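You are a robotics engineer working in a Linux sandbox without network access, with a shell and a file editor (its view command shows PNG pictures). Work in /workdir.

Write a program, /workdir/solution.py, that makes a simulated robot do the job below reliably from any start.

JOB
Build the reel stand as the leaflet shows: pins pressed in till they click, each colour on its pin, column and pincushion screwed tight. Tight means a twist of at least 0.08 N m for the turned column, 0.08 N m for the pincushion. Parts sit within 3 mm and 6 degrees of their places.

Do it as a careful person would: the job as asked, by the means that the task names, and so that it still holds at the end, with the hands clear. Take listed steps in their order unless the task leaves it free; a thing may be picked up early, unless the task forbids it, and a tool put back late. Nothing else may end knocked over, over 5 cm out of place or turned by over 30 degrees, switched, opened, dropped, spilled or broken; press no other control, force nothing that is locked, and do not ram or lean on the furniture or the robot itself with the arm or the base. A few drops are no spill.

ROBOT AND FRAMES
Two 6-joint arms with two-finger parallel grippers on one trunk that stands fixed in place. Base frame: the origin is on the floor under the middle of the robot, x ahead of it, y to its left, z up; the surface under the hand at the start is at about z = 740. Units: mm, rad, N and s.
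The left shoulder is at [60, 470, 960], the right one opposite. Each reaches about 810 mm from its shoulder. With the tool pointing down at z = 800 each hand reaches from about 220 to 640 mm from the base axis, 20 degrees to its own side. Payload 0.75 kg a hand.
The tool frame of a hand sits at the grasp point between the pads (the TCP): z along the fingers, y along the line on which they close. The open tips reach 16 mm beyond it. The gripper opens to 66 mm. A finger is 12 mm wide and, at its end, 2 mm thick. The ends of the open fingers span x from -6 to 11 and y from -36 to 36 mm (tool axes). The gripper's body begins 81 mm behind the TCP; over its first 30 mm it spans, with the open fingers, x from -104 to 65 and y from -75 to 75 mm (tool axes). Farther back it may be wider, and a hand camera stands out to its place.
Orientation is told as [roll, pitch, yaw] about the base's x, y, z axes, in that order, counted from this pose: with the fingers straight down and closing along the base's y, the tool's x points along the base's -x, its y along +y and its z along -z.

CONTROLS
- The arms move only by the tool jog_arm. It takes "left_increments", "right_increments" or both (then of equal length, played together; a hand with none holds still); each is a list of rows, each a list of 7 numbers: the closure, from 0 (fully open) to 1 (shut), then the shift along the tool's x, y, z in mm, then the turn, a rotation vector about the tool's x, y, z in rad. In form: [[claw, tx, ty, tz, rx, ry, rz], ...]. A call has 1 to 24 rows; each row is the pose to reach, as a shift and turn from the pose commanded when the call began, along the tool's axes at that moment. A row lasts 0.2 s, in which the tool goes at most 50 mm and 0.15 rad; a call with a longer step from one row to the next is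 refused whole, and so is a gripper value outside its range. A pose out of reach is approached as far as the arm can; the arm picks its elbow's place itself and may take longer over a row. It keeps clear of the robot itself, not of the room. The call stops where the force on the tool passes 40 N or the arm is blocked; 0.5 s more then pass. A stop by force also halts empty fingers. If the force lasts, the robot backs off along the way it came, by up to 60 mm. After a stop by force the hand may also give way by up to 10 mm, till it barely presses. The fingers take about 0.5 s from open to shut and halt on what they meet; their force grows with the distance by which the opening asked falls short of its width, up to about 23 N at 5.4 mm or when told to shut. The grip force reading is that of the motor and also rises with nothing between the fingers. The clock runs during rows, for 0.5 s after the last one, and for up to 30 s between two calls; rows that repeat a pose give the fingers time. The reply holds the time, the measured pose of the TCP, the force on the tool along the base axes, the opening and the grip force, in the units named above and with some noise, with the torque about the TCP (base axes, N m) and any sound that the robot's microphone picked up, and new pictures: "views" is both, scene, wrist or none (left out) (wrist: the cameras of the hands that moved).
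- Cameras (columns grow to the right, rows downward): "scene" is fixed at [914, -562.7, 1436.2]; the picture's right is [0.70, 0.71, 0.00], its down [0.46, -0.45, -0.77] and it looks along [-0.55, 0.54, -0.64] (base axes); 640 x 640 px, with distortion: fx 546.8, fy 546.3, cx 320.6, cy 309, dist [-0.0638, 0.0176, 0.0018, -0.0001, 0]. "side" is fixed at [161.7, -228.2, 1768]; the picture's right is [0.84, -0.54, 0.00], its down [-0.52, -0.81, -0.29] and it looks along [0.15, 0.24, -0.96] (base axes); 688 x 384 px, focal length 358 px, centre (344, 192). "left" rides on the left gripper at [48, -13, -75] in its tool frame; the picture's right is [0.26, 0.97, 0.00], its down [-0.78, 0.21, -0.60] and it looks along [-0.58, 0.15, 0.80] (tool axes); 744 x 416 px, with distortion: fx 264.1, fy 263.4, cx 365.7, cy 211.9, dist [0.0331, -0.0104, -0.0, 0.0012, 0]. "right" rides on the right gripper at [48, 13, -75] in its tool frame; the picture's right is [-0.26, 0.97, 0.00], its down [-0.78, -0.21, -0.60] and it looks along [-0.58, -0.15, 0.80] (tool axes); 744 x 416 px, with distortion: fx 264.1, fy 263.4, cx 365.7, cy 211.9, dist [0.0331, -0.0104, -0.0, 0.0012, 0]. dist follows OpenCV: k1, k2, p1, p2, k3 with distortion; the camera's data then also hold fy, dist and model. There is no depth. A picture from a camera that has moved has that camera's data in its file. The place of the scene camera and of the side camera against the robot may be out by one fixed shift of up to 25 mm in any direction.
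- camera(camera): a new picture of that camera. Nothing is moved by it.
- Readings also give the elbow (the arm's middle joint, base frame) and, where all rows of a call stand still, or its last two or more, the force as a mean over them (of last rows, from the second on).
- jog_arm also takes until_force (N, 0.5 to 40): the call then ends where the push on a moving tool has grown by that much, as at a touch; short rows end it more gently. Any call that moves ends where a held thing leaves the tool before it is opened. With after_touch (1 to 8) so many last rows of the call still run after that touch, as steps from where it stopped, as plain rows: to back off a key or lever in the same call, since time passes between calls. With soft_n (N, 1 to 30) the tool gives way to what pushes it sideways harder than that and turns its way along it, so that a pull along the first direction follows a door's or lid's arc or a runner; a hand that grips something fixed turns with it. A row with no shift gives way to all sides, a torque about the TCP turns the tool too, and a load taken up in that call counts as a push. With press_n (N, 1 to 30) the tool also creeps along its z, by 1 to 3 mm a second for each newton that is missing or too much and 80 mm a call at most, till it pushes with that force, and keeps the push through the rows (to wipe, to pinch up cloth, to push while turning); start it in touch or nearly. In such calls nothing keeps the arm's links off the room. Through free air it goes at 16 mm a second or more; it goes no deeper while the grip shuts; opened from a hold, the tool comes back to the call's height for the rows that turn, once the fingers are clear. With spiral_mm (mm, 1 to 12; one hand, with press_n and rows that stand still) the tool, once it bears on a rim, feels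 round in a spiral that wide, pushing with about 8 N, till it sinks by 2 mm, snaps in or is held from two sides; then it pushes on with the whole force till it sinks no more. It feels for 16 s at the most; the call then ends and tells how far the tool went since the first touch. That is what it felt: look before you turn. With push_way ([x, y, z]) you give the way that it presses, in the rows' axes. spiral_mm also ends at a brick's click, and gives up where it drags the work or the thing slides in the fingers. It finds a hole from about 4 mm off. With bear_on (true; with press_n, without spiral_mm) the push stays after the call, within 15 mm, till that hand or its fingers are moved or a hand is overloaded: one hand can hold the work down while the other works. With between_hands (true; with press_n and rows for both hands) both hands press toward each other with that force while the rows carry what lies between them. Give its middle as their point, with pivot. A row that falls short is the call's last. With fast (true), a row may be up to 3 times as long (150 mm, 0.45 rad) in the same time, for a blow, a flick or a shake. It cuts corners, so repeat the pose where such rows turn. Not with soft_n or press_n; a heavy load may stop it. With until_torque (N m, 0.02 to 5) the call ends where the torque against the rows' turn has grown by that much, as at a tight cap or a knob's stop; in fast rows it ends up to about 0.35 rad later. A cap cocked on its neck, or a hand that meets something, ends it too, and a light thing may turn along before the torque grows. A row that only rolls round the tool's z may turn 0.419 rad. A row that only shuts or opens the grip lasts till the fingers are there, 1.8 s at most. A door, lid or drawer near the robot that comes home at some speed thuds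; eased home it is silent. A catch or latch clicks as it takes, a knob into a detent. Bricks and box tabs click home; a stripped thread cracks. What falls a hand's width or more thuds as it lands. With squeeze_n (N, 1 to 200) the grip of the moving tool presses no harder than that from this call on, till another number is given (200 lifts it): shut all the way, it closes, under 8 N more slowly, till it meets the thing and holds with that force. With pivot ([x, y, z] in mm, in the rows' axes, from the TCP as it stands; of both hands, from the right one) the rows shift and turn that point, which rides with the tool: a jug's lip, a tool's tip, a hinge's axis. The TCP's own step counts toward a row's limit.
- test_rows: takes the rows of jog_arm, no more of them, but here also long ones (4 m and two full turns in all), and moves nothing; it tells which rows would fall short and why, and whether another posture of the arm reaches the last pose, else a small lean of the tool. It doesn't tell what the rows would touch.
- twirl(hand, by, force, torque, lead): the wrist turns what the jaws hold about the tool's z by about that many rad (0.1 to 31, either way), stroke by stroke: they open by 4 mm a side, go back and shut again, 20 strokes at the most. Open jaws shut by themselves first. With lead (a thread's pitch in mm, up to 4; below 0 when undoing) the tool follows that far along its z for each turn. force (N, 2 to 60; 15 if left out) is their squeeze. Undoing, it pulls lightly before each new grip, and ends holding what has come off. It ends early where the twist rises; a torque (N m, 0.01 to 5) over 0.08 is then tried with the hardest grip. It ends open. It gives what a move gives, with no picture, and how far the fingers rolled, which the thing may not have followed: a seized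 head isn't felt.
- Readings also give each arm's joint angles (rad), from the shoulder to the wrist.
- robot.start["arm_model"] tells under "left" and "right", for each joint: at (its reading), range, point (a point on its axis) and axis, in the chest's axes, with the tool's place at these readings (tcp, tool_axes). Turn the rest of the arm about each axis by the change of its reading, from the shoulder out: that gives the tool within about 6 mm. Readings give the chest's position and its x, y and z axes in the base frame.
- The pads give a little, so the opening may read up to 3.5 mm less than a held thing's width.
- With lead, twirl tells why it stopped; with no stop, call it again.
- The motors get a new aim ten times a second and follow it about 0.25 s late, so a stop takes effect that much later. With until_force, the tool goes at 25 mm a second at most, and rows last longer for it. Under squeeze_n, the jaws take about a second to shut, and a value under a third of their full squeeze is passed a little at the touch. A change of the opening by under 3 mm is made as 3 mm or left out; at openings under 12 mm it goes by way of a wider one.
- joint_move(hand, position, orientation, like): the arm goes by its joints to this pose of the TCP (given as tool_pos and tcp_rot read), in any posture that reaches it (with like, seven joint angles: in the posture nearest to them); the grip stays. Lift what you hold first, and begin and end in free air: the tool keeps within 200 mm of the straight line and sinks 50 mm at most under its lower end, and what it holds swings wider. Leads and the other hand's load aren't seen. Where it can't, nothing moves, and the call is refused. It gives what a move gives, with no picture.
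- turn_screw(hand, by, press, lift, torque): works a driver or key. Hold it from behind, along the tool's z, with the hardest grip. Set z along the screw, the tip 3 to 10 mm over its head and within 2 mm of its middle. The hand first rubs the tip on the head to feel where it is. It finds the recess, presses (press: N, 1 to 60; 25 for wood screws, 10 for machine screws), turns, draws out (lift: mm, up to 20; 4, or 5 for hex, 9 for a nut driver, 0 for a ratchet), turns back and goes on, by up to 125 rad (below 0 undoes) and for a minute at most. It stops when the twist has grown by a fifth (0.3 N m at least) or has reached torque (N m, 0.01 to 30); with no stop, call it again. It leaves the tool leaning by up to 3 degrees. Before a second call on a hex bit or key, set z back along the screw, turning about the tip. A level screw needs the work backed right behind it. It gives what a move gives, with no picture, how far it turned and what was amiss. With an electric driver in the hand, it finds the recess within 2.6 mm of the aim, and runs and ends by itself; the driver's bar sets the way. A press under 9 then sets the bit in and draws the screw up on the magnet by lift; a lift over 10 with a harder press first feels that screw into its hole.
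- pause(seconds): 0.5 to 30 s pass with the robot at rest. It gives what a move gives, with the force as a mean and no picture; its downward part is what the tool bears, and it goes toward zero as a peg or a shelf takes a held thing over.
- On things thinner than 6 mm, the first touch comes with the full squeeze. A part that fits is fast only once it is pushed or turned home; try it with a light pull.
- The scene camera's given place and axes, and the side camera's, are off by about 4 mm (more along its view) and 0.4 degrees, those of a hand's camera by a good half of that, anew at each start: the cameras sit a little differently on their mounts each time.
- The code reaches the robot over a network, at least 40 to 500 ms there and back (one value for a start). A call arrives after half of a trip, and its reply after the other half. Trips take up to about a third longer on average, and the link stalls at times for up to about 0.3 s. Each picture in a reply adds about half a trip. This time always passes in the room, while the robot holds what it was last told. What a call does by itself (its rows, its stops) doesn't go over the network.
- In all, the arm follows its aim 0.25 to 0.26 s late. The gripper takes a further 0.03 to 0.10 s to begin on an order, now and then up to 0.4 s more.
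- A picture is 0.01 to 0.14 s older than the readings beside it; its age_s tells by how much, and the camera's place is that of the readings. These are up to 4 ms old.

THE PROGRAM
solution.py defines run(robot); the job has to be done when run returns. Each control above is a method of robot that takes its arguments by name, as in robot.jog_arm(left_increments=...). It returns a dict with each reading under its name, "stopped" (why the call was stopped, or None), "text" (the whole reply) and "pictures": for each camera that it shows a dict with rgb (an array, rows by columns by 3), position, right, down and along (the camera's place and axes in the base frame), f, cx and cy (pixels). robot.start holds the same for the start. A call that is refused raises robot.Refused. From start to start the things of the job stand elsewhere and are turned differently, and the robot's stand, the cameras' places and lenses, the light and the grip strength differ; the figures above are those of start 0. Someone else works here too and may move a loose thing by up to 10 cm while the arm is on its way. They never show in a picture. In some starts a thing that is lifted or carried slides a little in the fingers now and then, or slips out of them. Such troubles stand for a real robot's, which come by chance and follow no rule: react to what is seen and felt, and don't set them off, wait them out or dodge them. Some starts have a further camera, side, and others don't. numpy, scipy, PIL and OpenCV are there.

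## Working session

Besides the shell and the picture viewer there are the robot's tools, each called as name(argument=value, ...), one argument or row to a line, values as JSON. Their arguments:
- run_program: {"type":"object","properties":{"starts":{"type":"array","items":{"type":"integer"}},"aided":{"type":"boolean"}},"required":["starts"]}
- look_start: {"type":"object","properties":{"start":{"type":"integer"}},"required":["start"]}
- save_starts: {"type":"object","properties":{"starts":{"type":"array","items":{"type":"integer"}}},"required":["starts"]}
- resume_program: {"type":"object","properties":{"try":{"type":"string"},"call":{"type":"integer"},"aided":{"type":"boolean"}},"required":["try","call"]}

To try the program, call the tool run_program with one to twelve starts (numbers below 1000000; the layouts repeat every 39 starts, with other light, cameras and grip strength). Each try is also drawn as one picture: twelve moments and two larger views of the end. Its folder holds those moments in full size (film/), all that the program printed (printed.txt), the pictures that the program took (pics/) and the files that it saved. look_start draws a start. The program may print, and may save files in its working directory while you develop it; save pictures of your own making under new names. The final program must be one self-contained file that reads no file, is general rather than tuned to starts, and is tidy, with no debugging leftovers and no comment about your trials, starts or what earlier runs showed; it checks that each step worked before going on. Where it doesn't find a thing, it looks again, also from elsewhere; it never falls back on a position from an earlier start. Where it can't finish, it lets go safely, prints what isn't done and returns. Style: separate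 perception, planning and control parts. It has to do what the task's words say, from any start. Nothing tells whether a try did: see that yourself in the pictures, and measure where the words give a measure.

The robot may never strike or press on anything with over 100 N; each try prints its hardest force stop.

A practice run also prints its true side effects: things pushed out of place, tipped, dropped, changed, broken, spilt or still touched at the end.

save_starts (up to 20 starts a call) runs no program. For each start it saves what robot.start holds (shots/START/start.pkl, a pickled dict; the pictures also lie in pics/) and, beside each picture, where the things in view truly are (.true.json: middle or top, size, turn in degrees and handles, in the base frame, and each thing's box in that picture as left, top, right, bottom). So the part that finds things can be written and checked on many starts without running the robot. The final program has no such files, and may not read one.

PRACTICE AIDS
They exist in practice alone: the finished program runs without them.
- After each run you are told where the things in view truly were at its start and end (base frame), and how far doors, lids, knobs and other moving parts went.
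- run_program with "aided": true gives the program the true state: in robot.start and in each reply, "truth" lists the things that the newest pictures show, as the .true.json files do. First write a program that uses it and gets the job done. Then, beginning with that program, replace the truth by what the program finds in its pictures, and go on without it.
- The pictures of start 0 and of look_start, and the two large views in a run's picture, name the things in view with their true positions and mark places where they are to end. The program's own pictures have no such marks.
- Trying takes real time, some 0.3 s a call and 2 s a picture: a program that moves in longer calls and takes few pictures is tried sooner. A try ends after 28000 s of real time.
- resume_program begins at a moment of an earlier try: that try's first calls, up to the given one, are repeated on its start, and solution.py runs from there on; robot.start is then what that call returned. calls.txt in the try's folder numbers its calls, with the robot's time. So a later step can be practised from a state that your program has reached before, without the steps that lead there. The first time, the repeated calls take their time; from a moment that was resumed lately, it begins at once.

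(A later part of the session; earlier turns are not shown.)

```bash
cd /workdir; cat src/f_job.py
```

```text
# ====================================================================================== THE JOB

THREAD_PITCH, THREAD_LENGTH = 1., 4.
TRIES_AT_A_HOLE, TRIES_AT_A_STEP = 8, 8
TIGHT = .17                     # N m: the twist that is asked for, on top of the joints' own friction
SCREW_GRIP = 700.               # N mm: squeeze times width, so that the pads slip before a thread strips
ANY_SQUEEZE = 200.


class Handler:
    """Finds, picks up and puts down the parts.

    places tells where those sit that are not simply loose, and done holds the names of the finished steps.
    """

    def __init__(self, robot):
        self.robot, self.scene = robot, Scene()
        self.places, self.brought, self.done = {}, set(), set()
        self.arms, self.busy, self.fixed_camera, self.pictures, self.eyes = [], None, None, [], []
        self.lay_out()

    def lay_out(self):
        """The pins' holders, and the places that the leaflet gives the pins and the other parts."""
        scene, base, tier = self.scene, self.scene.base, self.scene.tier
        self.holders = [Place(scene.board, shift(*at), HOLDER_TOP, 1.1) for at in HOLDERS]
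        self.sockets = {colour: Place(base, shift(*socket_at(corner), PIN_SEAT), BOSS_TOP - PIN_SEAT, 1.,
                                      name=f'pin for the {colour} reel') for colour, corner in LARGE_REELS.items()}
        rod, pin_top = scene.column.height - SHOULDER_OF_COLUMN, PIN_SEAT + scene.pins[0].height
        self.goals = {
            scene.column: Place(base, shift(z=COLUMN_SEAT), STUD_TOP - COLUMN_SEAT, 1.2, screwed=True),
            tier: Place(base, shift(z=TIER_SEAT), rod, 1.5),
            scene.thimble: Place(tier, shift(*peg_at(THIMBLE_CORNER), TIER_TOP + 1), WOODEN_PEG_TOP - TIER_TOP, 2.),
            scene.cushion: Place(base, shift(z=TIER_SEAT + HUB_TOP), rod - HUB_TOP, 1.5, screwed=True)}
        for colour, corner in LARGE_REELS.items():
            seat = shift(*socket_at(corner), BOSS_TOP)
            self.goals[scene.reels[colour]] = Place(base, seat, pin_top - BOSS_TOP, 2., slides=True)
        for colour, corner in SMALL_REELS.items():
            seat = shift(*peg_at(corner), TIER_TOP)
            self.goals[scene.reels[colour]] = Place(tier, seat, BRASS_PEG_TOP - TIER_TOP, 2., slides=True)

    # ----- keeping track

    def empty_holes(self):
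        return [place for place in [*self.holders, *self.sockets.values()] if place not in self.places.values()]

    def note_in(self, part, place):
        self.places[part] = place
        if place.holder is not self.scene.board:
            self.scene.holders[part] = place.holder

    def note_out(self, part):
        self.scene.holders.pop(part, None)
        self.done.discard(part.name)
        if part in self.places:
            self.done.discard(self.places.pop(part).name)

    def lose(self, part):
        part.hint, part.T = part.T, None
        self.note_out(part)

    def hear(self, sound, where):
        """A socket takes its pin with a snap and lets go of it with a pop."""
        socket = min(self.sockets.values(), key=lambda socket: norm(socket.T[:3, 3] - where))
        if sound == 'pop':
            self.done.discard(socket.name)
        else:
            self.done.add(socket.name)

    # ----- moving about

    def obstacles(self, *but):
        missing = [part for part in self.scene.parts if part.T is None and part.hint is not None]
        return np.vstack([surface(self.scene.known(*but))] + [carry(part.hint, part.skin) for part in missing])

    def travel(self, arm, q, opening=None, look=True):
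        """Takes the arm to a posture, once the other one is out of the way."""
        if self.busy is not arm:
            self.park()
        self.busy = arm
        if not np.isfinite(q).all():
            raise Trouble(f'the {arm.name} arm cannot reach there')
        load = arm.load and envelope(arm.load, arm.in_hand)
        corners = plan_path(arm, q, max(arm.opening, opening or 0), self.obstacles(arm.load), load)
        if opening is not None:
            arm.claw = 1 - opening / FULL_OPENING
        arm.travel(corners, look)

    def travel_to(self, arm, tool, opening=None):
        self.travel(arm, arm.calibration.joints(tool), opening)

    def park(self):
        if self.busy:
            self.travel(self.busy, self.busy.parked, look=False)
        self.busy = None

    # ----- finding the parts

    def overview(self):
        return Picture(self.robot.camera(camera='scene')['pictures']['scene'])

    def find_stand(self):
        """Finds the mat with the stand's base, measures the hand cameras' mounts and parks the arms."""
        picture = self.overview()
        board, quality = find_board(picture, self.scene.known())
        if quality < .25:
            raise Trouble('the mat is not to be made out')
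        self.fixed_camera = picture.T
        self.arms = self.arms or [Arm(self.robot, name, board, self.hear) for name in ('left', 'right')]
        for arm in self.arms:
            picture = Picture(self.robot.start['pictures'][arm.name])
            arm.calibration.mount, _ = measure_mount(picture, arm.calibration.mount, arm.opening)
            arm.set_posture(arm.parked)

    def view(self, target, distance, arms=None, avoid=()):
        """Takes a picture of the target with the hand that does it most easily."""
        plans = [(*plan_view(arm, np.array(target, float), distance, self.obstacles(), avoid), arm)
                 for arm in arms or self.arms]
        cost, q, arm = min(plans, key=lambda plan: plan[0] + .7 * (plan[2] is not self.busy))
        if np.isfinite(cost):
            self.travel(arm, q, FULL_OPENING)
            self.pictures.append(self.scene.see(arm)[0])

    def survey(self):
        """Looks all over the mat with the fixed camera and with both hands, from new places each time."""
        self.park()
        self.pictures = [self.overview()]
        self.pictures[0].T = self.fixed_camera
        self.pictures[0].balance(self.scene.known())
        for arm in self.arms:
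            for x, y, distance in ((-40, 60, 290), (-130, 130, 250), (-130, 310, 250), (20, 260, 270)):
                self.view((x, -arm.side * y, 0), distance, [arm], self.eyes)
        self.eyes = [picture.eye for picture in self.pictures]

    def find(self, part):
        """Searches the pictures at hand for a missing part: in the places made for it, then all over."""
        others, options = self.scene.known(part), []
        seats = self.empty_holes() if part.slim else [self.goals[part]] if part in self.brought else []
        for seat in seats:
            part.T = seat.T
            options.append((agreement(part, self.pictures, others), seat))
        share, seat = max(options, key=lambda option: option[0], default=(0, None))
        if share > .3:
            part.T = seat.T
            self.note_in(part, seat)
        else:
            share, T = search(part, self.pictures, others)
            part.T, part.hint = T if share > .29 else None, T if share > .12 else part.hint

    def look_round(self, part):
        """Looks for a missing part from several sides of where it is suspected."""
        spot, self.pictures = carry(part.hint, UP * part.height / 2) * (1, 1, .5), []
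        for distance in (270, 220, 300):
            if part.T is None:
                self.view(spot, distance, avoid=[picture.eye for picture in self.pictures])
                if len(self.pictures) > 1:
                    self.find(part)

    def locate(self, part):
        """Makes sure that it is known where the part is."""
        if part.T is None and part.hint is not None:
            self.look_round(part)
        if part.T is None:
            self.survey()
            self.find(part)
        if part.T is None:
            raise Trouble(f'the {part.name} is nowhere to be seen')

    def find_parts(self):
        """Finds the leaflet's easel and as many parts as can be seen; the others are looked for in their turn."""
        self.survey()
        self.scene.easel.T = find_easel(self.pictures)
        for part in self.scene.parts:
            if part.T is None:
                self.find(part)
        for part in self.scene.parts:
            if part.T is None and part.hint is not None:
                self.look_round(part)

    def sight(self, arm, part, cov=None):
        """Measures a part in the hand's newest picture, which it gives. The part is lost if it is not
        where it should be. A pin in a hole can only stand upright there."""
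        if part.slim and part in self.places:
            picture, edges_agree = self.scene.see(arm)[0], False
            part.T = self.places[part].T
        else:
            picture, result = self.scene.see(arm, {part: part.cov + spread(.3, .005) if cov is None else cov})
            edges_agree = result.counts[part] < 8 or result.qualities[part] > .25
        share = None if edges_agree else support(picture, part, self.scene.known(part))
        if share is not None and share < .2:
            self.lose(part)
            raise Trouble(f'the {part.name} is not where it was')
        return picture

    # ----- picking up

    def reach_for(self, part, hop):
        """Brings the hand up to the part and measures it; tells whether it lies as was planned for."""
        self.travel_to(hop.arm, hop.pick @ shift(z=-BACK_OFF), opening_for(part))
        if part in self.places:
            self.sight(hop.arm, part, spread(.3, (.02, .02, .01)))
            return True
        picture, others, expected = self.scene.see(hop.arm)[0], self.scene.known(part), part.T
        spot = part.middle * (1, 1, 0)
        witnesses = clearest(self.pictures, part, spot, others) if part.shiny else []
        share, part.T, cov = settle(part, picture, others, spot, witnesses)
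        if share < .27:
            part.T = expected
            self.lose(part)
            raise Trouble(f'the {part.name} is not where it was')
        self.sight(hop.arm, part, cov)
        change = twist_between(hop.seen_at, nearest_equal(part, part.T, hop.seen_at))
        return norm(change[:3]) < 12 and norm(change[3:]) < .25

    @staticmethod
    def close_in(arm, tool_for, measure, tolerance=(1.5, 1., 1.5)):
        """Brings the open fingers round a part. tool_for() gives the pose for that as now believed, and
        measure() takes in a new picture."""
        for _ in range(4):
            tool = tool_for()
            if (np.abs(carry(inv(arm.tool) @ tool, PAD) - PAD) < tolerance).all():
                break
            arm.approach(tool, -14 * tool[:3, 2], look=True)
            measure()

    @staticmethod
    def grips(arm, part):
        return max(part.grip_width - 7, 2.5) < arm.opening < part.grip_width + 3

    def measure_grip(self, arm, part, reference):
        """The pose in the hand of a part that the fingers have just centred between them."""
        if part.slim:
            self.scene.see(arm)
        held = inv(arm.tool) @ nearest_equal(part, part.T, reference)
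        middle = carry(held, UP * part.grip_height) * (1, 0, 1)
        held = pose(aligned(held, unit(held[:3, 2] * (1, 0, 1)))[:3, :3], middle) @ shift(z=-part.grip_height)
        if part.slim:
            return held
        part.T, across = arm.tool @ held, unit(arm.tool[:3, 1] * (1, 1, 0))
        play = spread((.6, .4, .15), (.01, .008, .01), np.c_[np.cross(across, UP), across, UP])
        return inv(self.scene.see(arm, {part: play})[0].fingers.T) @ part.T

    def pick(self, part, hop):
        arm, grip, place = hop.arm, inv(hop.seen_at) @ hop.pick, self.places.get(part)
        self.close_in(arm, lambda: off_the_floor(nearest_equal(part, part.T, hop.seen_at) @ grip, opening_for(part)),
                      partial(self.sight, arm, part))
        arm.hold(0., look=True, squeeze_n=ANY_SQUEEZE)
        if not self.grips(arm, part):
            self.lose(part)
            raise Trouble(f'the fingers missed the {part.name}')
        self.note_out(part)
        arm.in_hand = self.measure_grip(arm, part, hop.seen_at)
        arm.load, arm.wanted = part, arm.q
        arm.glide(shift(z=place.entry + 3 if place else 6) @ arm.tool, pace=4)
        arm.glide(shift(z=36) @ arm.wanted_tool, look=True)
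        self.see_load(arm)

    # ----- putting down

    def see_load(self, arm, swayed=False):
        """Takes in the hand's newest picture, and how the load now sits in the fingers."""
        if not self.grips(arm, arm.load):
            raise Trouble(f'the {arm.load.name} slipped out')
        picture, _ = self.scene.see(arm)
        track_load(picture, self.scene.known(), arm.load, swayed)
        arm.in_hand = inv(picture.fingers.T) @ arm.load.T

    @staticmethod
    def miss(arm, place):
        """How far the load's underside is from its seat."""
        return (arm.tool @ arm.in_hand)[:3, 3] - place.T[:3, 3]

    @staticmethod
    def tool_over(arm, place, offset):
        """The tool pose, nearest to the present one, that has the load at this offset from its entry."""
        T = shift(*offset + UP * place.entry) @ place.T
        return nearest_equal(arm.load, T, arm.tool @ arm.in_hand) @ inv(arm.in_hand)

    def plan_put(self, arm, place):
        return Station(arm.load, place, [arm], self.obstacles(arm.load), .3, arm.in_hand).check().best()

    def line_up(self, arm, place, offset):
        """Brings the load to just over its place, aside by the offset."""
        for k in range(5):
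            arm.approach(self.tool_over(arm, place, offset + 3 * UP), 13 * UP, look=k == 0)
            if k == 0:
                self.see_load(arm)
            if norm((self.miss(arm, place) - offset)[:2]) < .55 * place.capture ** .7 * max(1, k - 1):
                break

    def sink(self, arm, place):
        """Lowers the load till something bears it, or till it can slide down the rest of the way; gives
        how far from its seat it then is."""
        while True:
            before = self.miss(arm, place)
            free_run = 4 < before[2] < place.entry - 4.5 and not place.screwed and arm.lag < 2
            step = np.clip(before[2] - 2.5, 3, 9) if free_run else 3
            if place.slides:
                step = np.clip(before[2] - place.entry + place.depth, 1.5, 3)
            borne = arm.lower(step, expected=before[2] < 1.5)
            height = self.miss(arm, place)[2]
            if borne or height < (place.entry - 2.5 if place.slides else -8):
                return np.r_[before[:2], height]

    def put(self, arm, place):
        """Brings the load to its place and feels it into it; gives how it is then held."""
        hold, groping, drift = self.plan_put(arm, place), Groping(place.capture), np.zeros(3)
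        if not np.isfinite(hold.cost):
            raise Trouble(f'the {arm.load.name} cannot be put there as it is held')
        self.travel_to(arm, shift(z=place.depth + HEADROOM) @ hold.tool)
        self.see_load(arm)
        if place is self.goals.get(arm.load):
            self.brought.add(arm.load)
        inside = place.entry - 2.5 if place.slides else THREAD_LENGTH + 3 if place.screwed else 4.5
        for _ in range(TRIES_AT_A_HOLE):
            offset = groping.next
            self.line_up(arm, place, offset - drift)
            miss = self.sink(arm, place)
            if miss[2] < inside:
                return hold
            groping.failed_at(miss)
            drift = drift + .5 * np.clip(miss - offset, -2, 2) * (1, 1, 0)
            arm.glide(self.tool_over(arm, place, HEADROOM * UP), look=True, pace=6)
            self.see_load(arm, swayed=True)
        raise Trouble(f'the {arm.load.name} does not go in')

    def hand_over(self, arm, place):
        """Notes that the load now belongs to its place, whatever the fingers do."""
        part, arm.load = arm.load, None
        part.T = arm.tool @ arm.in_hand
        if place.entry:
            part.T = nearest_equal(part, place.T, part.T)
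            self.note_in(part, place)

    @staticmethod
    def withdraw(arm, part):
        """Lets go of the part and backs away from it."""
        arm.relax(opening_for(part))
        arm.glide(arm.wanted_tool @ shift(z=-BACK_OFF), look=True)

    def relays(self, part):
        """The places where a part can wait for another grip."""
        return free_spots(part, self.scene.board, self.obstacles(part)) + (self.empty_holes() if part.slim else [])

    def plan(self, part, goal):
        start = self.places.get(part, Place(self.scene.board, part.T))
        relays = [place for place in self.relays(part) if place is not goal]
        planner = partial(plan_hop, part, start, goal, relays, self.arms, self.obstacles(part))
        hop = planner(leeway=0.)
        return hop if np.isfinite(hop.cost) else planner(leeway=.2)

    def bring(self, part, goal):
        """Takes the part to the goal, by as many hops as it needs, and leaves the fingers shut on it."""
        for _ in range(7):
            hop = self.plan(part, goal)
            if not np.isfinite(hop.cost):
                self.lose(part)
                raise Trouble(f'no grip brings the {part.name} to its place')
            if self.reach_for(part, hop):
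                self.pick(part, hop)
                hold = self.put(hop.arm, hop.place)
                self.hand_over(hop.arm, hop.place)
                if hop.place is goal:
                    return hold
                self.withdraw(hop.arm, part)
        raise Trouble(f'the {part.name} does not get to its place')

    def recover(self):
        """After trouble: gets the hand free and empty."""
        arm = self.busy
        part = arm.load
        if part and not self.grips(arm, part):
            part.T, arm.load = arm.tool @ arm.in_hand, None
            self.lose(part)
        if not arm.load:
            arm.relax(min(arm.opening + 2 * FINGER_GAP, FULL_OPENING) if arm.claw == 1 else None)
            arm.retreat(-BACK_OFF * arm.tool[:3, 2])
            return
        arm.retreat(50 * UP)
        for place in sorted(self.relays(part), key=lambda place: norm(place.T[:3, 3] - arm.tool[:3, 3])):
            if np.isfinite(self.plan_put(arm, place).cost):
                self.put(arm, place)
                self.hand_over(arm, place)
                self.withdraw(arm, part)
                return
        self.set_down()

    def set_down(self):
        """The last resort: lowers the load where it is till something bears it, and lets go."""
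        arm = self.busy
        while not arm.lower(6):
            pass
        part, arm.load = arm.load, None
        part.T = arm.tool @ arm.in_hand
        self.lose(part)
        self.withdraw(arm, part)


class Builder(Handler):
    """Does the leaflet's steps and checks each of them."""
    tier_tolerance = .03

    def set_in(self, part, goal):
        """Puts a part in its place, lets go and looks whether it sits there."""
        self.locate(part)
        if self.places.get(part) is goal:
            return
        arm = self.bring(part, goal).arm
        if goal.slides:
            arm.hold(opening_for(part))
        self.withdraw(arm, part)
        picture, _ = self.scene.see(arm)
        if part.keyed:
            part.T = best_turn(picture, part, self.scene.known(part))
        if not part.slim and is_perched(picture, self.scene.known(), part, goal.entry):
            self.note_out(part)
            self.places[part] = Place(goal.holder, inv(goal.holder.T) @ part.T, goal.entry)
            raise Trouble(f'the {part.name} has not gone down')
        self.sight(arm, part, spread((.2, .2, .5), (.005, .005, .02)))

    def press_home(self, pin, socket, *under):
        """Presses the pin down with the shut fingertips till it clicks, past what is under its top."""
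        hold = plan_press(carry(pin.T, UP * pin.height), self.arms, self.obstacles(pin, *under))
        arm = hold.arm

        def over(height):
            return pose(hold.tool[:3, :3], carry(pin.T, UP * pin.height) + UP * height) @ shift(*-FINGERTIPS)

        def gap():
            return (arm.tool - over(0))[:3, 3]

        def measure():
            picture = self.scene.see(arm)[0] if under else self.sight(arm, pin)
            if not under and any(other.troubled for other in self.arms):
                find_lean(picture, self.scene.known() + [picture.fingers], pin)

        self.travel_to(arm, over(18), 0.)
        measure()
        for _ in range(6):
            arm.approach(over(3), 13 * UP)
            if norm(gap()[:2]) < 1:
                while not arm.lower(3, expected=gap()[2] < 1.5) and gap()[2] > -5:
                    pass
                if abs(gap() @ arm.tool[:3, 1]) < 1.5 and gap()[2] > -5:
                    break
        arm.wanted = arm.q
        for force in range(10, 39, 4):
            if socket.name in self.done or gap()[2] < -5:
                break
            arm.push(-UP * force)
        bore_it = gap()[2] > -5
        arm.push(np.zeros(3))
        arm.glide(over(25), look=True)
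        measure()
        if socket.name not in self.done and not (under and bore_it):
            raise Trouble('the pin did not click')

    def fit_pin(self, colour):
        """Sets a pin in the socket for this colour and presses it home, also anew under its reel."""
        socket, reel = self.sockets[colour], self.scene.reels[colour]
        for pin in self.scene.pins:
            self.locate(pin)
        if socket in self.empty_holes():
            spare = [pin for pin in self.scene.pins if self.places.get(pin) not in self.sockets.values()]
            self.set_in(min(spare, key=lambda pin: self.plan(pin, socket).cost), socket)
        if socket.name not in self.done:
            pin = next(pin for pin, place in self.places.items() if place is socket)
            self.press_home(pin, socket, *[reel] * (reel in self.places))

    @staticmethod
    def stroke(arm, axis, arc):
        """Turns what the fingers hold clockwise, by arc or till it resists; gives how far that was."""
        start, arm.wanted, pieces = arm.tool, arm.q, int(arc / .8) + 1
        for piece in range(pieces):
            angles = (piece + eased(9)) * arc / pieces
            arm.follow(arm.around(axis, start, -angles, -1 - THREAD_PITCH * angles / (2 * np.pi)))
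            if arm.twist > TIGHT:
                break
        return angles[-1]

    def take_hold(self, part, screwed=False):
        """Brings a hand up to a part on the stand's axis, to turn it there; gives the hold and the grip."""
        now = Place(self.scene.base, inv(self.scene.base.T) @ part.T, screwed=screwed)
        hold = Station(part, now, self.arms, self.obstacles(part)).check().best()
        if not np.isfinite(hold.cost):
            raise Trouble(f'no hand can turn the {part.name}')
        self.travel_to(hold.arm, hold.tool @ shift(z=-BACK_OFF), opening_for(part))
        return hold, inv(now.T) @ hold.tool

    def grip_to_turn(self, arm, part, tool_for, measure):
        self.close_in(arm, tool_for, measure, (2.5, 2, 3))
        arm.hold(0., look=part.keyed, squeeze_n=SCREW_GRIP / part.grip_width)
        if not self.grips(arm, part):
            raise Trouble(f'the fingers missed the {part.name}')

    def screw_on(self, part, goal):
        """Sets a part on its thread and turns it, stroke by stroke, till it is down and tight."""
        self.locate(part)
        if self.places.get(part) is not goal:
            hold = self.bring(part, goal)
            self.stroke(hold.arm, goal.T[:3, 3], hold.arc)
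            part.T = shift(z=THREAD_LENGTH) @ goal.T
            self.withdraw(hold.arm, part)

        def note_height(change=0.):
            part.T = shift(z=np.clip((part.T - goal.T)[2, 3] + change, 0, THREAD_LENGTH + 1)) @ goal.T

        def measure(play=.4):
            self.sight(arm, part, spread((.1, .1, play), .002))
            note_height()

        note_height()
        (_, arm, _, arc), grip = self.take_hold(part, screwed=True)
        measure(1.)
        turned = tight = 0
        while tight < 2 and turned < 2 * np.pi * (THREAD_LENGTH + 1.5) / THREAD_PITCH:
            self.grip_to_turn(arm, part, lambda: part.T @ grip, measure)
            angle = self.stroke(arm, goal.T[:3, 3], arc)
            turned, resists = turned + angle, arm.twist > TIGHT
            note_height(0 if resists else -THREAD_PITCH * angle / (2 * np.pi))
            arm.relax(opening_for(part))
            angles = angle * (eased(int(angle / .11) + 4) - 1)
            arm.follow(arm.around(goal.T[:3, 3], part.T @ grip, angles, 0 * angles), look=True)
            measure()
            tight = tight + 1 if resists and (part.T - goal.T)[2, 3] < 2 else 0
        self.withdraw(arm, part)
        if tight < 2:
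            raise Trouble(f'the {part.name} does not get tight')

    def square_tier(self):
        """Turns the tier on the column till its pegs stand as the leaflet shows; the more tries that
        takes, the more of the allowed error is put up with."""
        scene, tier = self.scene, self.scene.tier
        for _ in range(4):
            if abs(scene.tier_turn) < self.tier_tolerance:
                return
            self.tier_tolerance = min(self.tier_tolerance + .006, .08)
            (_, arm, _, _), grip = self.take_hold(tier)
            scene.see(arm)
            self.grip_to_turn(arm, tier, lambda: tier.T @ grip, partial(scene.see, arm))
            scene.see(arm)
            start, arm.wanted, angles = arm.tool, arm.q, eased(7) * np.clip(-scene.tier_turn, -.5, .5)
            arm.follow(arm.around(tier.T[:3, 3], start, angles, 0 * angles))
            scene.turn_tier(scene.tier_turn + twist_between(start, arm.tool)[5])
            self.withdraw(arm, tier)
            scene.see(arm)
        raise Trouble('the upper tier does not stay at its turn')

    def inspect(self, parts):
        """Looks at the stand from several sides, to see that these parts still sit in their places."""
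        self.pictures = []
        for _ in range(3):
            self.view(np.mean([part.middle for part in parts], axis=0), 240,
                      avoid=[picture.eye for picture in self.pictures])
        for part in parts:
            shares = [support(picture, part, self.scene.known(part)) for picture in self.pictures]
            if max((share for share in shares if share is not None), default=1) < .15:
                self.lose(part)
                raise Trouble(f'the {part.name} has left its place')

    def steps(self):
        """What there is to do, by name and in the leaflet's order; of like steps, the farthest come first."""
        scene = self.scene
        large, small = (sorted(plan, key=lambda colour: (-plan[colour][0], plan[colour][1]))
                        for plan in (LARGE_REELS, SMALL_REELS))
        lower, upper = [scene.reels[colour] for colour in large], [scene.reels[c] for c in small] + [scene.thimble]

        def fitting(*parts):
            return {part.name: partial(self.screw_on if self.goals[part].screwed else self.set_in, part, self.goals[part])
                    for part in parts}

        return {'finding the stand': self.find_stand, 'finding the parts': self.find_parts,
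                **{self.sockets[colour].name: partial(self.fit_pin, colour) for colour in large},
                **fitting(scene.column, *lower), 'check of the large reels': partial(self.inspect, lower),
                **fitting(scene.tier), 'turn of the bare tier': self.square_tier,
                **fitting(*upper), 'turn of the loaded tier': self.square_tier,
                **fitting(scene.cushion), 'check of the whole': partial(self.inspect, lower + upper)}

    def undone(self):
        return [name for name in self.steps() if name not in self.done]

    def attempt(self, name, step, troubled):
        """Does a step, after trouble with the hand freed first; tells whether it worked."""
        try:
            if troubled and self.busy:
                self.recover()
            step()
        except (Trouble, ValueError) as trouble:
            print(f'{name}: {trouble}')
            if self.busy:
                self.busy.troubled.append(self.busy.q)
            return False
        self.done.add(name)
        for arm in self.arms:
            arm.troubled = []
        return True

    def build(self):
        """Always takes the first step that is not done, till none is left or one keeps failing. Then
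        takes the hands away."""
        tries, worked = Counter(), True
        while self.undone() and tries[self.undone()[0]] < TRIES_AT_A_STEP:
            name = self.undone()[0]
            tries[name] += 1
            worked = self.attempt(name, self.steps()[name], not worked)
        for _ in range(3):
            worked = self.attempt('taking the hands away', self.park, not worked)
            if worked:
                return
        if self.busy.load:
            self.attempt('letting go', self.set_down, False)


def run(robot):
    builder = Builder(robot)
    builder.build()
    print('Not done: ' + ', '.join(builder.undone()) if builder.undone() else 'The reel stand is built.')
```

```bash
cd /workdir; cat src/a_basics.py src/e_control.py src/d_planning.py; cat dev/mb.sh; cat dev/hook.py
```

```text
"""Builds the reel stand with two arms.

The parts of the program: models (shapes of the parts, the hand and the arm), perception (fits the
models to pictures), planning (grips, routes and paths), control (moves the arms) and the job.

Lengths are in mm. Poses are 4x4 matrices in the board frame: its origin lies on the mat under the
middle of the stand's base, x points away from the robot, y to the robot's left and z up.
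"""
import itertools
import re
from collections import Counter, namedtuple
from functools import partial

import cv2
import numpy as np
from numpy.linalg import inv
from scipy.sparse.csgraph import shortest_path
from scipy.spatial import ConvexHull
from scipy.spatial.transform import Rotation

cv2.setNumThreads(1)
UP = np.array([0., 0., 1.])
EYE = np.eye(3)


class Trouble(Exception):
    """A step did not work out."""


def rot(vector):
    return cv2.Rodrigues(np.asarray(vector, float))[0]


def rotvec(R):
    return Rotation.from_matrix(R).as_rotvec()


def norm(v):
    return np.linalg.norm(v, axis=-1)


def unit(v):
    return v / np.maximum(norm(v), 1e-12)[..., None]


def skew(v):
    return np.cross(EYE, v)


def pose(R=EYE, p=(0, 0, 0)):
    T = np.eye(4)
    T[:3, :3], T[:3, 3] = R, p
    return T


def shift(x=0., y=0., z=0.):
    return pose(p=(x, y, z))


def spin(angle):
    return pose(rot(UP * angle))


def carry(T, points):
    return np.asarray(points, float) @ T[:3, :3].T + T[:3, 3]


def nudge(T, twist):
    """T shifted by twist[:3] and turned about its own origin by twist[3:]."""
    return pose(rot(twist[3:]) @ T[:3, :3], T[:3, 3] + twist[:3])


def twist_between(start, end):
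    return np.r_[end[:3, 3] - start[:3, 3], rotvec(end[:3, :3] @ start[:3, :3].T)]


def swing(a, b):
    """The least rotation that takes the unit vector a to b."""
    axis = np.cross(a, b)
    return rot(unit(axis) * np.arctan2(norm(axis), a @ b))


def spread(shifts, turns, axes=EYE, pivot=(0, 0, 0)):
    """Covariance of a twist, from its deviations along and about the axes through a pivot."""
    A = np.block([[axes, skew(np.asarray(pivot, float)) @ axes], [np.zeros((3, 3)), axes]])
    A = A * np.r_[np.broadcast_to(shifts, 3), np.broadcast_to(turns, 3)]
    return A @ A.T


# ====================================================================================== CONTROL

STIFFNESS = 1000 * np.array([60, 250, 200, 45, 75, 7])      # of the joints, N mm to the radian
ROWS_A_CALL, SHIFT_A_ROW, TURN_A_ROW = 24, 28., .11
STILL = np.zeros(6)


def eased(count):
    """Shares of a way, row by row, that begin and end gently."""
    steps = np.minimum(np.minimum(np.arange(count) / 2 + .4, (np.arange(count)[::-1] + .6) ** 1.5 / 5), 1)
    return np.cumsum(steps) / steps.sum()


def rows_between(a, b):
    """How many rows it takes from one pose to the other at full pace."""
    twist = twist_between(a, b)
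    return max(norm(twist[:3]) / SHIFT_A_ROW, norm(twist[3:]) / TURN_A_ROW)


class Arm:
    """Moves one arm so that its soft joints come to rest where they are wanted.

    q is the posture as read, wanted the one last asked for, and aim what the motors are told for it.
    troubled lists the postures in which the present step has gone wrong. The listener is told of each
    catch that is heard, and where the pads then are.
    """

    def __init__(self, robot, name, board, listener):
        self.robot, self.name, self.side, start = robot, name, 1 if name == 'right' else -1, robot.start
        chest = pose(np.transpose(start['chest axes']), start['chest position'])
        self.shoulder = chest @ shift(*start['arm_model'][name]['point'][1])
        self.calibration = Calibration(inv(board) @ self.shoulder, self.side)
        self.parked = inverse(pose(DOWN, (260, 40 * self.side, 40)))
        self.claw, self.load, self.in_hand, self.troubled = 0., None, None, []
        self.trim, self.arrivals, self.listener = np.zeros(6), 0, listener
        self._read(start)
        self.aim = self.wanted = self.q

    def _read(self, reply):
        R = Rotation.from_euler('xyz', reply[self.name + '_tcp_rot']).as_matrix() @ DOWN
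        self.reply, self.opening = reply, reply[self.name + '_opening']
        rough = np.delete(reply[self.name + '_joint angles'], 2) * (self.side, 1, 1, self.side, 1, self.side)
        fine = inverse(inv(self.shoulder) @ pose(R, reply[self.name + '_tool_pos']))
        self.q = fine if np.abs(fine - rough).max() < .02 else rough
        for sound in re.findall('snap|click|pop', str(reply.get('heard'))):
            self.listener(sound, carry(self.tool, PAD))

    @property
    def tool(self):
        return self.calibration.tool(self.q)

    @property
    def wanted_tool(self):
        return self.calibration.tool(self.wanted)

    @property
    def lag(self):
        """How far the pads are above where they are wanted."""
        return (self.tool - self.wanted_tool)[2] @ np.r_[PAD, 1]

    @property
    def twist(self):
        """The torque, in N m, that resists a clockwise turn about the vertical."""
        return self.reply[self.name + '_ft_torque'][2]

    def call(self, control, **arguments):
        try:
            self._read(getattr(self.robot, control)(**arguments))
        except self.robot.Refused as refusal:
            raise Trouble(f'the {self.name} arm refused: {refusal}')

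    def aim_for(self, q, way=STILL):
        """The aim that brings each joint to rest at q after moving up (1), down (-1) or not at all (0)."""
        reach = norm(forward(q)[0][:2, 3]) / 1000
        sag, friction = [0, .042 * reach, .006, 0, .002, 0], [.004, .024 * reach, .004, .001, .002, .003]
        return q - sag + way * friction + self.trim

    def set_posture(self, q):
        """Goes to q by the robot's own planning, which also tells what pose is commanded."""
        T = self.shoulder @ forward(self.aim_for(q))[0]
        self.call('joint_move', hand=self.name, position=T[:3, 3].tolist(),
                  orientation=Rotation.from_matrix(T[:3, :3] @ DOWN).as_euler('xyz').tolist())
        self.wanted, self.aim = q, self.aim_for(q)

    def send(self, aims, claws=None, look=False, **options):
        """Plays the joint aims, a row each, or more where one is too far from the last."""
        rows, before = [], self.aim
        for aim, claw in zip(aims, [self.claw] * len(aims) if claws is None else claws):
            count = int(rows_between(forward(before)[0], forward(aim)[0]) / 1.3) + 1
            rows += [(claw, between) for between in np.linspace(before, aim, count + 1)[1:]]
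            before = aim
        while rows:
            now, rows = rows[:ROWS_A_CALL], rows[ROWS_A_CALL:]
            steps = [(claw, inv(forward(self.aim)[0]) @ forward(aim)[0]) for claw, aim in now]
            steps = [np.r_[claw, T[:3, 3], rotvec(T[:3, :3])].tolist() for claw, T in steps]
            self.call('jog_arm', **{self.name + '_increments': steps}, views='wrist' if look and not rows else 'none',
                      **options)
            self.claw, self.aim = now[-1]
            if self.reply['stopped'] or 'out of reach' in self.reply['text']:
                self.aim = self.wanted = self.q
                raise Trouble(f'the {self.name} arm was stopped: {self.reply["stopped"] or "out of reach"}')

    def follow(self, path, look=False):
        """Moves through the postures of path, taking up each joint's play before it turns back."""
        path = np.vstack([self.wanted, path])
        ways = np.sign(np.diff(path, axis=0)) * (np.abs(np.diff(path, axis=0)) > 1e-5)
        ways[:, np.ptp(path, axis=0) < 1e-3] = 0
        self.wanted = path[-1]
        self.send([self.aim_for(q, way) for q, way in zip(path, [ways[0], *ways])], look=look)

    def travel(self, corners, look=False):
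        """Moves briskly through the given postures."""
        self.trim, self.arrivals, self.wanted = np.zeros(6), 0, self.q
        corners = [self.q, *corners]
        dense = np.vstack([np.linspace(p, q, 12) for p, q in zip(corners, corners[1:])])
        poses = [forward(q)[0] for q in dense]
        rows = np.r_[0, np.cumsum([rows_between(a, b) + 1e-9 for a, b in zip(poses, poses[1:])])]
        at = eased(int(rows[-1]) + 4) * rows[-1]
        self.follow(np.transpose([np.interp(at, rows, joint) for joint in dense.T]), look)

    def line(self, tool, pace):
        """Postures on the straight line to this tool pose, about pace mm apart."""
        start = self.wanted_tool
        twist = twist_between(start, tool)
        count = int(max(norm(twist[:3]) / pace, norm(twist[3:]) / .06)) + 3
        return self.checked(self.calibration.joints(np.array([nudge(start, share * twist) for share in eased(count)])))

    def around(self, axis, tool, angles, heights):
        """Postures that carry this tool pose round the vertical through the point axis."""
        path = self.calibration.joints(np.array([shift(*axis + UP * z) @ spin(angle) @ shift(*-axis) @ tool
                                                 for angle, z in zip(angles, heights)]))
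        return self.checked(path)

    def checked(self, path):
        if not np.isfinite(path).all() or np.abs(np.diff(np.vstack([self.wanted, path]), axis=0)).max() > .6:
            raise Trouble(f'the {self.name} arm cannot reach there')
        return path

    def glide(self, tool, look=False, pace=10.):
        self.follow(self.line(tool, pace), look)

    def lower(self, step, expected=False):
        """Goes down by step; tells whether the hand then bears on something, which takes less to tell
        where a touch is expected."""
        lag = self.lag
        self.glide(shift(z=-step) @ self.wanted_tool, pace=2.5)
        return self.lag > 5.5 or self.lag - lag > 2 and (expected or self.lag > 2.6)

    def approach(self, tool, back, look=False):
        """Comes slowly to a tool pose in free air, from that pose shifted by back. Every joint arrives
        from the same side each time, so what it misses by is made up for from then on."""
        end, lead_in = self.calibration.joints(tool), self.line(shift(*back) @ tool, 14)
        way = lead_in[-1] - end
        way = np.where(np.abs(way) < .006, .006, way)
        self.follow(np.vstack([lead_in[:-2], end + np.outer((1, .6, .3, .12, 0), way)]), look)
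        self.arrivals += 1
        self.trim = self.trim - np.clip(self.q - end, -.015, .015) * max(1 / (self.arrivals + .3), .3)

    def hold(self, opening=None, look=False, **options):
        """Stays where it is while the fingers go to this opening."""
        claw = self.claw if opening is None else 1 - opening / FULL_OPENING
        self.send([self.aim] * 2, [claw, claw], look, **options)

    def push(self, force, look=False):
        """Stays in the wanted posture while the pads push with this force."""
        torques = self.calibration.jacobian(self.wanted, carry(self.wanted_tool, PAD))[:3].T @ force
        aim = self.aim_for(self.wanted) + torques / STIFFNESS
        self.send([(self.aim + aim) / 2, aim, aim, aim], look=look)

    def relax(self, opening=None):
        """Stops pushing on what the hand touches, then takes the fingers to this opening."""
        self.wanted = self.q
        aim, claw = self.aim_for(self.q), self.claw if opening is None else 1 - opening / FULL_OPENING
        self.send([aim] * 4, [self.claw] * 2 + [claw] * 2)

    def retreat(self, way):
        """Backs out along the way, as far as the arm reaches, and makes sure of what is commanded."""
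        self.wanted = self.q
        for share in (1, .6, .3):
            if np.isfinite(self.calibration.joints(shift(*share * way) @ self.tool)).all():
                self.glide(shift(*share * way) @ self.tool, pace=8)
                break
        self.set_posture(self.wanted)
# ===================================================================================== PLANNING

PITCHES, AZIMUTHS = np.radians(np.arange(-90, 91, 5)), np.arange(24) * np.pi / 12
FINGER_GAP = 7.         # between each open finger and the part
BACK_OFF = 45.          # the hand comes in along its fingers from this far
HEADROOM = 16.          # a carried part stops this far over what it goes on or in
CRUISE = 44.            # paths keep above this height, in case a loose part has been moved
HOP_COST = 2.           # against the cost of awkward postures and tight places
FINGERTIPS = np.array([4.8, 0., 16.])

# One arm takes a part that it sees at seen_at with its tool at pick, and brings it to the place.
Hop = namedtuple('Hop', 'cost arm seen_at pick place')
# An arm holds a part with its tool at this pose; if it is screwed, it can turn it clockwise by arc.
Hold = namedtuple('Hold', 'cost arm tool arc')


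class Place:
    """Where a part can go: at the pose local on the body holder. It enters by entry mm, and finds its
    way in from capture mm aside. There it may be screwed, or slide down to its seat by itself: the
    hand takes it in by depth mm only."""

    def __init__(self, holder, local, entry=0., capture=3., screwed=False, slides=False, name=None):
        self.holder, self.local, self.entry, self.capture = holder, local, entry, capture
        self.screwed, self.slides, self.name, self.depth = screwed, slides, name, 3.2 if slides else entry

    @property
    def T(self):
        return self.holder.T @ self.local

    @property
    def let_go(self):
        """The part's pose when the hand lets go of it."""
        return shift(z=self.entry - self.depth) @ self.T


def strain(q, leeway=0.):
    """How awkward the postures are; infinite for those that the arm cannot or should not take."""
    waist, shoulder, elbow, forearm, pitch, roll = np.moveaxis(q, -1, 0)
    outward = norm(UPPER_ARM) * np.sin(shoulder + ELBOW_STRAIGHT) + FOREARM * np.sin(shoulder + elbow)
    slack = np.stack([(elbow - .5) / .45, (2.45 - elbow) / .3, (1.18 - shoulder) / .1, (pitch - .4) / .3,
                      (2.1 - pitch) / .2, (1.7 - abs(forearm)) / .6, (2.85 - abs(roll)) / .5,
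                      (outward * np.cos(waist) - 70) / 40], -1)
    cost = (np.maximum(1 - slack, 0) ** 2).sum(-1) + .03 * roll ** 2 + .15 * forearm ** 2
    return np.where((slack > -leeway).all(-1), cost, np.inf)


def misgiving(arm, q):
    """What the postures cost for being like those in which this arm has just had trouble."""
    return sum(1.5 * np.exp(-(norm(np.nan_to_num(q) - troubled) / .4) ** 2) for troubled in arm.troubled)


def platform_gap(arm, q):
    """How far the open hand stays from the robot's own platform, both as the arm reads and truly."""
    points = np.vstack([carry(forward(q + offsets)[0], OPEN_HAND) for offsets in (0, arm.calibration.offsets)])
    return (points[:, ::2] - PLATFORM_EDGE).max(1).min()


def tool_poses(point):
    """Tool poses, by pitch and azimuth, that have this point of the tool at the origin. A pitch above
    zero leans the fingers along the azimuth and takes the camera down."""
    return np.array([[spin(azimuth) @ pose(rot((0, -pitch, 0)) @ DOWN) @ shift(*-point) for azimuth in AZIMUTHS]
                     for pitch in PITCHES])
< truncated lines 335-462 >
...rt, T), start.entry) for T in ends_up]
    stations = [Station(part, place, arms, points, leeway) for place in [goal] + starts + relays]
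    while True:
        holds = np.array([station.holds.ravel() for station in stations])
        hops = np.array([(holds + row).min(1) for row in holds]) + HOP_COST
        to_goal, onward = shortest_path(hops, indices=0, return_predecessors=True)
        route = [1 + to_goal[1:1 + len(starts)].argmin()]
        if not np.isfinite(to_goal[route[0]]):
            return Hop(np.inf, None, None, None, None)
        while route[-1]:
            route.append(onward[route[-1]])
        unchecked = [stations[i] for i in route if not stations[i].checked]
        if not unchecked:
            break
        unchecked[0].check()
    first, second = stations[route[0]], stations[route[1]]
    a, p, z = np.unravel_index((first.holds + second.holds).argmin(), first.holds.shape)
    pick = first.tools[p, z if part.keyed else first.cost[a, p].argmin()]
    return Hop(to_goal[route[0]], arms[a], first.place.T, pick, second.place)


def free_spots(part, board, points):
    """Places on the mat where the part can be set down with room round it."""
    spots = [np.array([x, y, 0.]) for x in (-175, -140, -100, -20) for y in range(-300, 301, 50)]
    spots = [spot for spot in spots if norm((points - spot)[:, :2]).min() > part.radius + 28
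             and spot[0] - part.radius > MAT_X[0] + 5]
    poses = [shift(*spot) @ spin(k * np.pi / 2) for spot in spots for k in range(4 if part.keyed else 1)]
    poses = [] if part.slim else poses
    if abs(part.T[2, 2]) < .5:
        lying = pose(rot((0, np.pi / 2, 0)), (-part.height / 2, 0, part.radius))
        poses += [shift(*spot) @ spin(k * np.pi / 4) @ lying for spot in spots[::3] for k in range(8)]
    return [Place(board, T) for T in poses]


def plan_press(top, arms, points):
    """The best way to set the shut fingertips on the point top from above."""
    tools = (shift(*top) @ tool_poses(FINGERTIPS)).reshape(-1, 4, 4)
    lean, options = np.arccos(np.clip(-tools[:, 2, 2], -1, 1)), []
    for arm in arms:
        q = np.array([arm.calibration.joints(shift(z=z) @ tools) for z in (0, 20)])
        cost = strain(q).max(0) + misgiving(arm, q[0]) + 3 * np.maximum(tools[:, 2, 0], 0)
        cost = cost + np.where(lean < .62, 10 * lean ** 2, np.inf)
        options += [Hold(cost[i], arm, tools[i], 0.) for i in np.flatnonzero(np.isfinite(cost))]
    for hold in sorted(options, key=lambda hold: hold.cost):
        if clearance([shift(z=-3) @ hold.tool], 0., points)[0] > 6:
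            return hold
    raise Trouble('no hand can press there')


def plan_view(arm, target, distance, points, avoid=()):
    """The cheapest posture in which the hand's camera sees the target from that far, away from the
    camera places to avoid; as (cost, joints)."""
    mount = arm.calibration.mount
    tools = (shift(*target) @ tool_poses(carry(mount, unit(np.array([0, .12, 1.])) * distance))).reshape(-1, 4, 4)
    cameras, q = tools @ mount, arm.calibration.joints(tools)
    cost = strain(q) + 3 * (np.arccos(-cameras[:, 2, 2]) - .55) ** 2 + np.where(cameras[:, 2, 2] > -.35, np.inf, 0)
    for eye in avoid:
        cost = cost + 2 * np.exp(-(norm(cameras[:, :3, 3] - eye) / (.5 * distance)) ** 2)
    for i in np.argsort(cost)[:60]:
        if np.isfinite(cost[i]) and min(clearance([tools[i]], FULL_OPENING, points)[0], platform_gap(arm, q[i])) > 25:
            return cost[i], q[i]
    return np.inf, None


def plan_path(arm, end, opening, points, load=None):
    """Postures from the arm's own to end that keep clear of things, with the shoulder raised on the
    way no more than it takes."""
    start, raised, best = arm.q, np.array([0, -1., 0, 0, 0, 0]), (-np.inf, None)
    for a, b in sorted(itertools.product((0, .05, .12, .22, .36, .55), repeat=2), key=lambda ab: sum(ab) + max(ab)):
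        corners = [start, start + a * raised, end + b * raised, end]
        path = np.vstack([np.linspace(p, q, int(norm((q - p) * (1, 1, .7, .4, .4, .2)) / .035) + 2)
                          for p, q in zip(corners, corners[1:])])
        tools = np.array([arm.calibration.tool(q) for q in path])
        room, at = clearance(tools, opening, points, load), tools[:, :3, 3]
        needed = np.minimum(room[0] - 2 + .2 * norm(at - at[0]), room[-1] - 2 + .2 * norm(at - at[-1]))
        lowest = (tools[:, 2, :3] @ np.vstack([FINGERTIPS, *([load.corners] if load else [])]).T).min(1) + at[:, 2]
        away = np.minimum(norm((at - at[0])[:, :2]), norm((at - at[-1])[:, :2]))
        spare = min((room - np.minimum(needed, 16)).min(), np.where(away > 45, lowest - CRUISE - 10, 1).min())
        if spare > best[0]:
            best = spare, corners[1:]
        if spare > 0:
            break
    if best[0] < -8:
        raise Trouble('no free path')
    return best[1]


class Groping:
    """Where to try next for a hole, as an offset from where it is seen, given the tries that failed."""
    CELL = .2

    def __init__(self, capture):
        self.capture, self.offsets = capture, plane(*[np.arange(-30, 31) * self.CELL] * 2, 0)
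        self.chance = (1 + (norm(self.offsets) / 1.6) ** 2) ** -2.5

    def failed_at(self, offset):
        self.chance *= 1 - .75 * np.exp(-(norm((self.offsets - offset)[..., :2]) / self.capture) ** 4)

    @property
    def next(self):
        worth = cv2.GaussianBlur(self.chance, (0, 0), .6 * self.capture / self.CELL)
        return self.offsets.reshape(-1, 3)[worth.argmax()]
for s in "$@"; do echo "# $s"; grep -E "^=====|^PRINT|^END|REFIT|EVENT|Error" /tmp/mock/m_start$s/dev.log | cut -c1-110 | sed 's/==========/=/' | tr '\n' ';'; echo; done


# ---- development hook
import pickle, os, sys, time, traceback, copy, builtins
np.set_printoptions(precision=2, suppress=True, linewidth=200)
_LOG = open('dev.log', 'w')
def say(*a):
    builtins.print(*a, file=_LOG, flush=True)
def print(*a):
    say('PRINT', *a); builtins.print(*a)
    if sys.exc_info()[0]: say(traceback.format_exc())
class Proxy:
    def __init__(s, robot, n=0):
        s.r, s.start, s.Refused, s.n, s.things, s.origin = robot, robot.start, robot.Refused, n, [], None
        s.out = open('calls.pkl', 'wb'); s.note(robot.start); s.first = list(s.things)
    def note(s, r):
        if 'time' in r: s.last = r
        if r.get('truth'):
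            t = r['truth']; s.things = t['things'] if isinstance(t, dict) else t
            s.watch()
            for t in s.things:
                if 'board' in t['name']: s.origin = np.array([t['centre'][0] + 45, t['centre'][1], 746])
    def watch(s):
        pass
    def __getattr__(s, name):
        def call(**k):
            if s.last['time'] > globals().get('TIME_CAP', 3000) or os.path.exists('/workdir/STOP'): raise KeyboardInterrupt('cap')
            r = getattr(s.r, name)(**k); s.n += 1; s.note(r)
            pickle.dump((s.n, name, k, {a: b for a, b in r.items() if a != 'pictures'}), s.out); s.out.flush()
            if r.get('stopped') or r.get('heard'): say(f'#{s.n} {name} !!!', r.get('stopped'), r.get('heard'))
            return r
        return call
    def __reduce__(s): return (type(None), ())
PROXY = None
def START(): return int(os.getcwd().split('start')[-1].split('_')[0])
def true_name(part): return 'reel pin' if part.name.startswith('pin ') else ('large reel' if part.radius > 15 else 'small reel') if 'reel' in part.name else part.name
def true_of(part, things=None):
    ts = [t for t in things or PROXY.things if true_name(part) in t['name']]
    if not ts or PROXY.origin is None: return None
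    t = min(ts, key=lambda t: norm(t['centre'] - PROXY.origin - (part.middle if part.T is not None else 0)))
    return t['centre'] - PROXY.origin, t['tilt'], t['yaw']
def versus(part):
    t = true_of(part)
    if t is None or part.T is None: return ''
    return f'err{(part.middle - t[0]).round(1)} tilt {np.degrees(np.arccos(np.clip(part.T[2, 2], -1, 1))):.0f}/{t[1]} yaw {np.degrees(np.arctan2(part.T[1, 0], part.T[0, 0])):.0f}/{t[2]:.0f}'
def overlay(picture, bodies):
    im = cv2.resize(np.clip(picture.rgb * 1.25, 0, 255).astype(np.uint8)[..., ::-1], None, fx=2, fy=2, interpolation=cv2.INTER_CUBIC)
    for u, v in Edges(picture, bodies).uv: cv2.circle(im, (int((2 * u + .5) * 16), int((2 * v + .5) * 16)), 14, (0, 255, 0), -1, cv2.LINE_AA, 4)
    return im
def snap(scene): return {b.name: (b.T, b.cov) for b in [scene.base, scene.easel] + scene.parts}
_see = Scene.see
def see(self, arm, free=None):
    os.makedirs('see', exist_ok=True); t0 = time.process_time(); tag = f'see/{PROXY.n:04d}'
    while os.path.exists(tag + '.pkl'): tag += 'b'
    pickle.dump(dict(poses=snap(self), cal=arm.calibration.__dict__, q=arm.q, opening=arm.opening, name=arm.name, load=arm.load and arm.load.name, claw=arm.claw,
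                     in_hand=arm.in_hand, free={p.name: c for p, c in (free or {}).items()}, fitted={p.name: h.name for p, h in self.holders.items()},
                     shot={a: b for a, b in arm.reply['pictures'][arm.name].items() if a != 'rgb'}), open(tag + '.pkl', 'wb'))
    tool, before = arm.tool, {p: p.T for p in free or {}}
    picture, r = _see(self, arm, free)
    o = f'#{PROXY.n} see {arm.name[0]} q{r.quality:.2f} n{sum(r.counts.values()):.0f} tool{twist_between(tool, arm.tool)[:3].round(1)} base{self.base.T[:2, 3].round(1)}'
    for p in free or {}:
        d = twist_between(before[p], p.T)
        o += f' | {p.name} q{r.qualities[p]:.2f} n{r.counts[p]:.0f} d{d[:3].round(1)} {np.degrees(d[3:]).round(1)} z{p.T[2, 3]:.1f} {versus(p)}'
    if arm.load: o += f' | held {versus(arm.load)}'
    if self.tier in self.holders: o += f' | tier{np.degrees(self.tier_turn):.1f} {versus(self.tier)[-7:]}'
    say(o)
    return picture, r
Scene.see = see
_refit = refit
def refit(picture, bodies, part, guesses, margin):
    before = part.T; r = _refit(picture, bodies, part, guesses, margin)
    if r:
        d = twist_between(before, part.T); say(f'REFIT {sys._getframe(1).f_code.co_name} {part.name} d{d[:3].round(1)} {np.degrees(d[3:]).round(1)} {versus(part)}')
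    return r
def others(): return ' '.join(f"{t['name'][-6:]}:{t['yaw']:.0f}" for t in PROXY.things if t['name'][-4:] in ('tier', 'foot', 'lumn', 'hion'))
_follow = Arm.follow
_MOVES = open('moves.pkl', 'wb')
def follow(self, path, look=False, **k):
    q0, trim = self.q, self.trim.copy()
    _follow(self, path, look, **k)
    who = sys._getframe(1)
    while who.f_code.co_name in ('glide', 'lower'): who = who.f_back
    who = who.f_code.co_name
    pickle.dump(dict(n=PROXY.n, name=self.name, q0=q0, path=np.array(path), aim=self.aim, q=self.q, trim=trim, kind=who, load=self.load and self.load.name), _MOVES); _MOVES.flush()
    more = f' twist{self.twist:.2f} {others()}' if who in ('stroke',) else ''
    say(f'#{PROXY.n} t{self.reply["time"]:.0f} {who} {self.name[0]} err{(self.tool - self.calibration.tool(path[-1]))[:3, 3].round(1)} F{np.round(self.reply[self.name + "_contact_force"]).astype(int)} open{self.opening}' + more)
Arm.follow = follow
def traced(cls, name, tell):
    old = getattr(cls, name)
    def new(self, *a, **k):
        t0 = time.process_time(); r = old(self, *a, **k); say(f'>> {name}', tell(self, r, *a), f'{time.process_time() - t0:.1f}s'); return r
    setattr(cls, name, new)
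traced(Handler, 'sink', lambda b, r, arm, place: f'{arm.load.name} miss{r} entry {place.entry:.1f}')
traced(Handler, 'line_up', lambda b, r, arm, place, off: f'miss{b.miss(arm, place)} offset{off[:2]}')
traced(Handler, 'plan', lambda b, r, part, goal: f'{part.name} cost {r.cost:.1f} ' + (f'{r.arm.name} pitch {np.degrees(np.arcsin(-r.pick[2, 0])):.0f} to {r.place.T[:3, 3]}' if r.arm else ''))
traced(Handler, 'plan_put', lambda b, r, arm, place: f'cost {r.cost:.1f} pitch {np.degrees(np.arcsin(-r.tool[2, 0])):.0f} arc {np.degrees(r.arc):.0f}')
traced(Handler, 'find', lambda b, r, part: f'{part.name} {part.T is not None and part.middle} {versus(part)}')
_search, _settle = search, settle
def search(part, *a, **k):
    r = _search(part, *a, **k); say('search', part.name, f'{r[0]:.2f}'); return r
def settle(part, *a, **k):
    r = _settle(part, *a, **k)
    if sys._getframe(1).f_code.co_name == 'reach_for': say('settle', part.name, f'{r[0]:.2f}')
    return r
_support = support
def support(picture, part, others):
    r = _support(picture, part, others)
    if sys._getframe(1).f_code.co_name in ('sight', '<listcomp>', 'inspect'): say('support', part.name, r and round(r, 2))
    return r
_survey = Handler.survey
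def survey(b):
    _survey(b)
    if not os.path.exists('survey.pkl'):
        pickle.dump([{**p.__dict__, 'smooth': None, 'fingers': None, 'rgb': np.clip(p.rgb + .5, 0, 255).astype(np.uint8)} for p in b.pictures], open('survey.pkl', 'wb'))
Handler.survey = survey
def checkpoint(b, tag):
    os.makedirs('state', exist_ok=True); objs, ids = [], {}
    def enc(o):
        if isinstance(o, (Body, Lathe, Hull, Place, Arm, Calibration, Scene, Handler)):
            if id(o) not in ids:
                ids[id(o)] = len(objs); objs.append(None)
                objs[ids[id(o)]] = type(o).__name__, {k: enc(v) for k, v in o.__dict__.items() if k not in ('robot', 'reply', 'pictures', 'listener')}
            return ('@obj', ids[id(o)])
        if isinstance(o, dict): return ('@dict', [(enc(k), enc(v)) for k, v in o.items()])
        if isinstance(o, list): return [enc(v) for v in o]
        if isinstance(o, set): return ('@set', [enc(v) for v in o])
        if type(o) is tuple: return ('@tuple', [enc(v) for v in o])
        return o
    enc(b); pickle.dump((PROXY.n, objs), open(f'state/{tag}.pkl', 'wb')); say(f'CHECKPOINT {tag} call {PROXY.n}')
def restore(path, robot=None):
    n, objs = pickle.load(open(path, 'rb')); made = [globals()[c].__new__(globals()[c]) for c, _ in objs]
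    def dec(o):
        if type(o) is tuple: return made[o[1]] if o[0] == '@obj' else {dec(k): dec(v) for k, v in o[1]} if o[0] == '@dict' else {dec(v) for v in o[1]} if o[0] == '@set' else tuple(dec(v) for v in o[1])
        return [dec(v) for v in o] if isinstance(o, list) else o
    for m, (_, d) in zip(made, objs): m.__dict__.update({k: dec(v) for k, v in d.items()})
    b = made[0]; b.robot, b.pictures = PROXY, []
    if PROXY:
        PROXY.n = n
        for a in b.arms: a.robot, a.reply, a.listener = PROXY, PROXY.start, b.hear
    return b
_attempt = Builder.attempt
def attempt(b, name, *a):
    try: checkpoint(b, f'{PROXY.n:04d}')
    except Exception: say(traceback.format_exc())
    say(f'========== {name} t{PROXY.last["time"]:.0f} cpu{time.process_time():.0f}'); return _attempt(b, name, *a)
Builder.attempt = attempt
_run = globals().get('run')
def run(robot):
    global PROXY
    PROXY = Proxy(robot)
    try: (globals().get('experiment') or _run)(PROXY)
    except (Exception, KeyboardInterrupt): say(traceback.format_exc()); builtins.print(traceback.format_exc()[-400:])
    say('END cpu', time.process_time(), 't', PROXY.last['time'])
```

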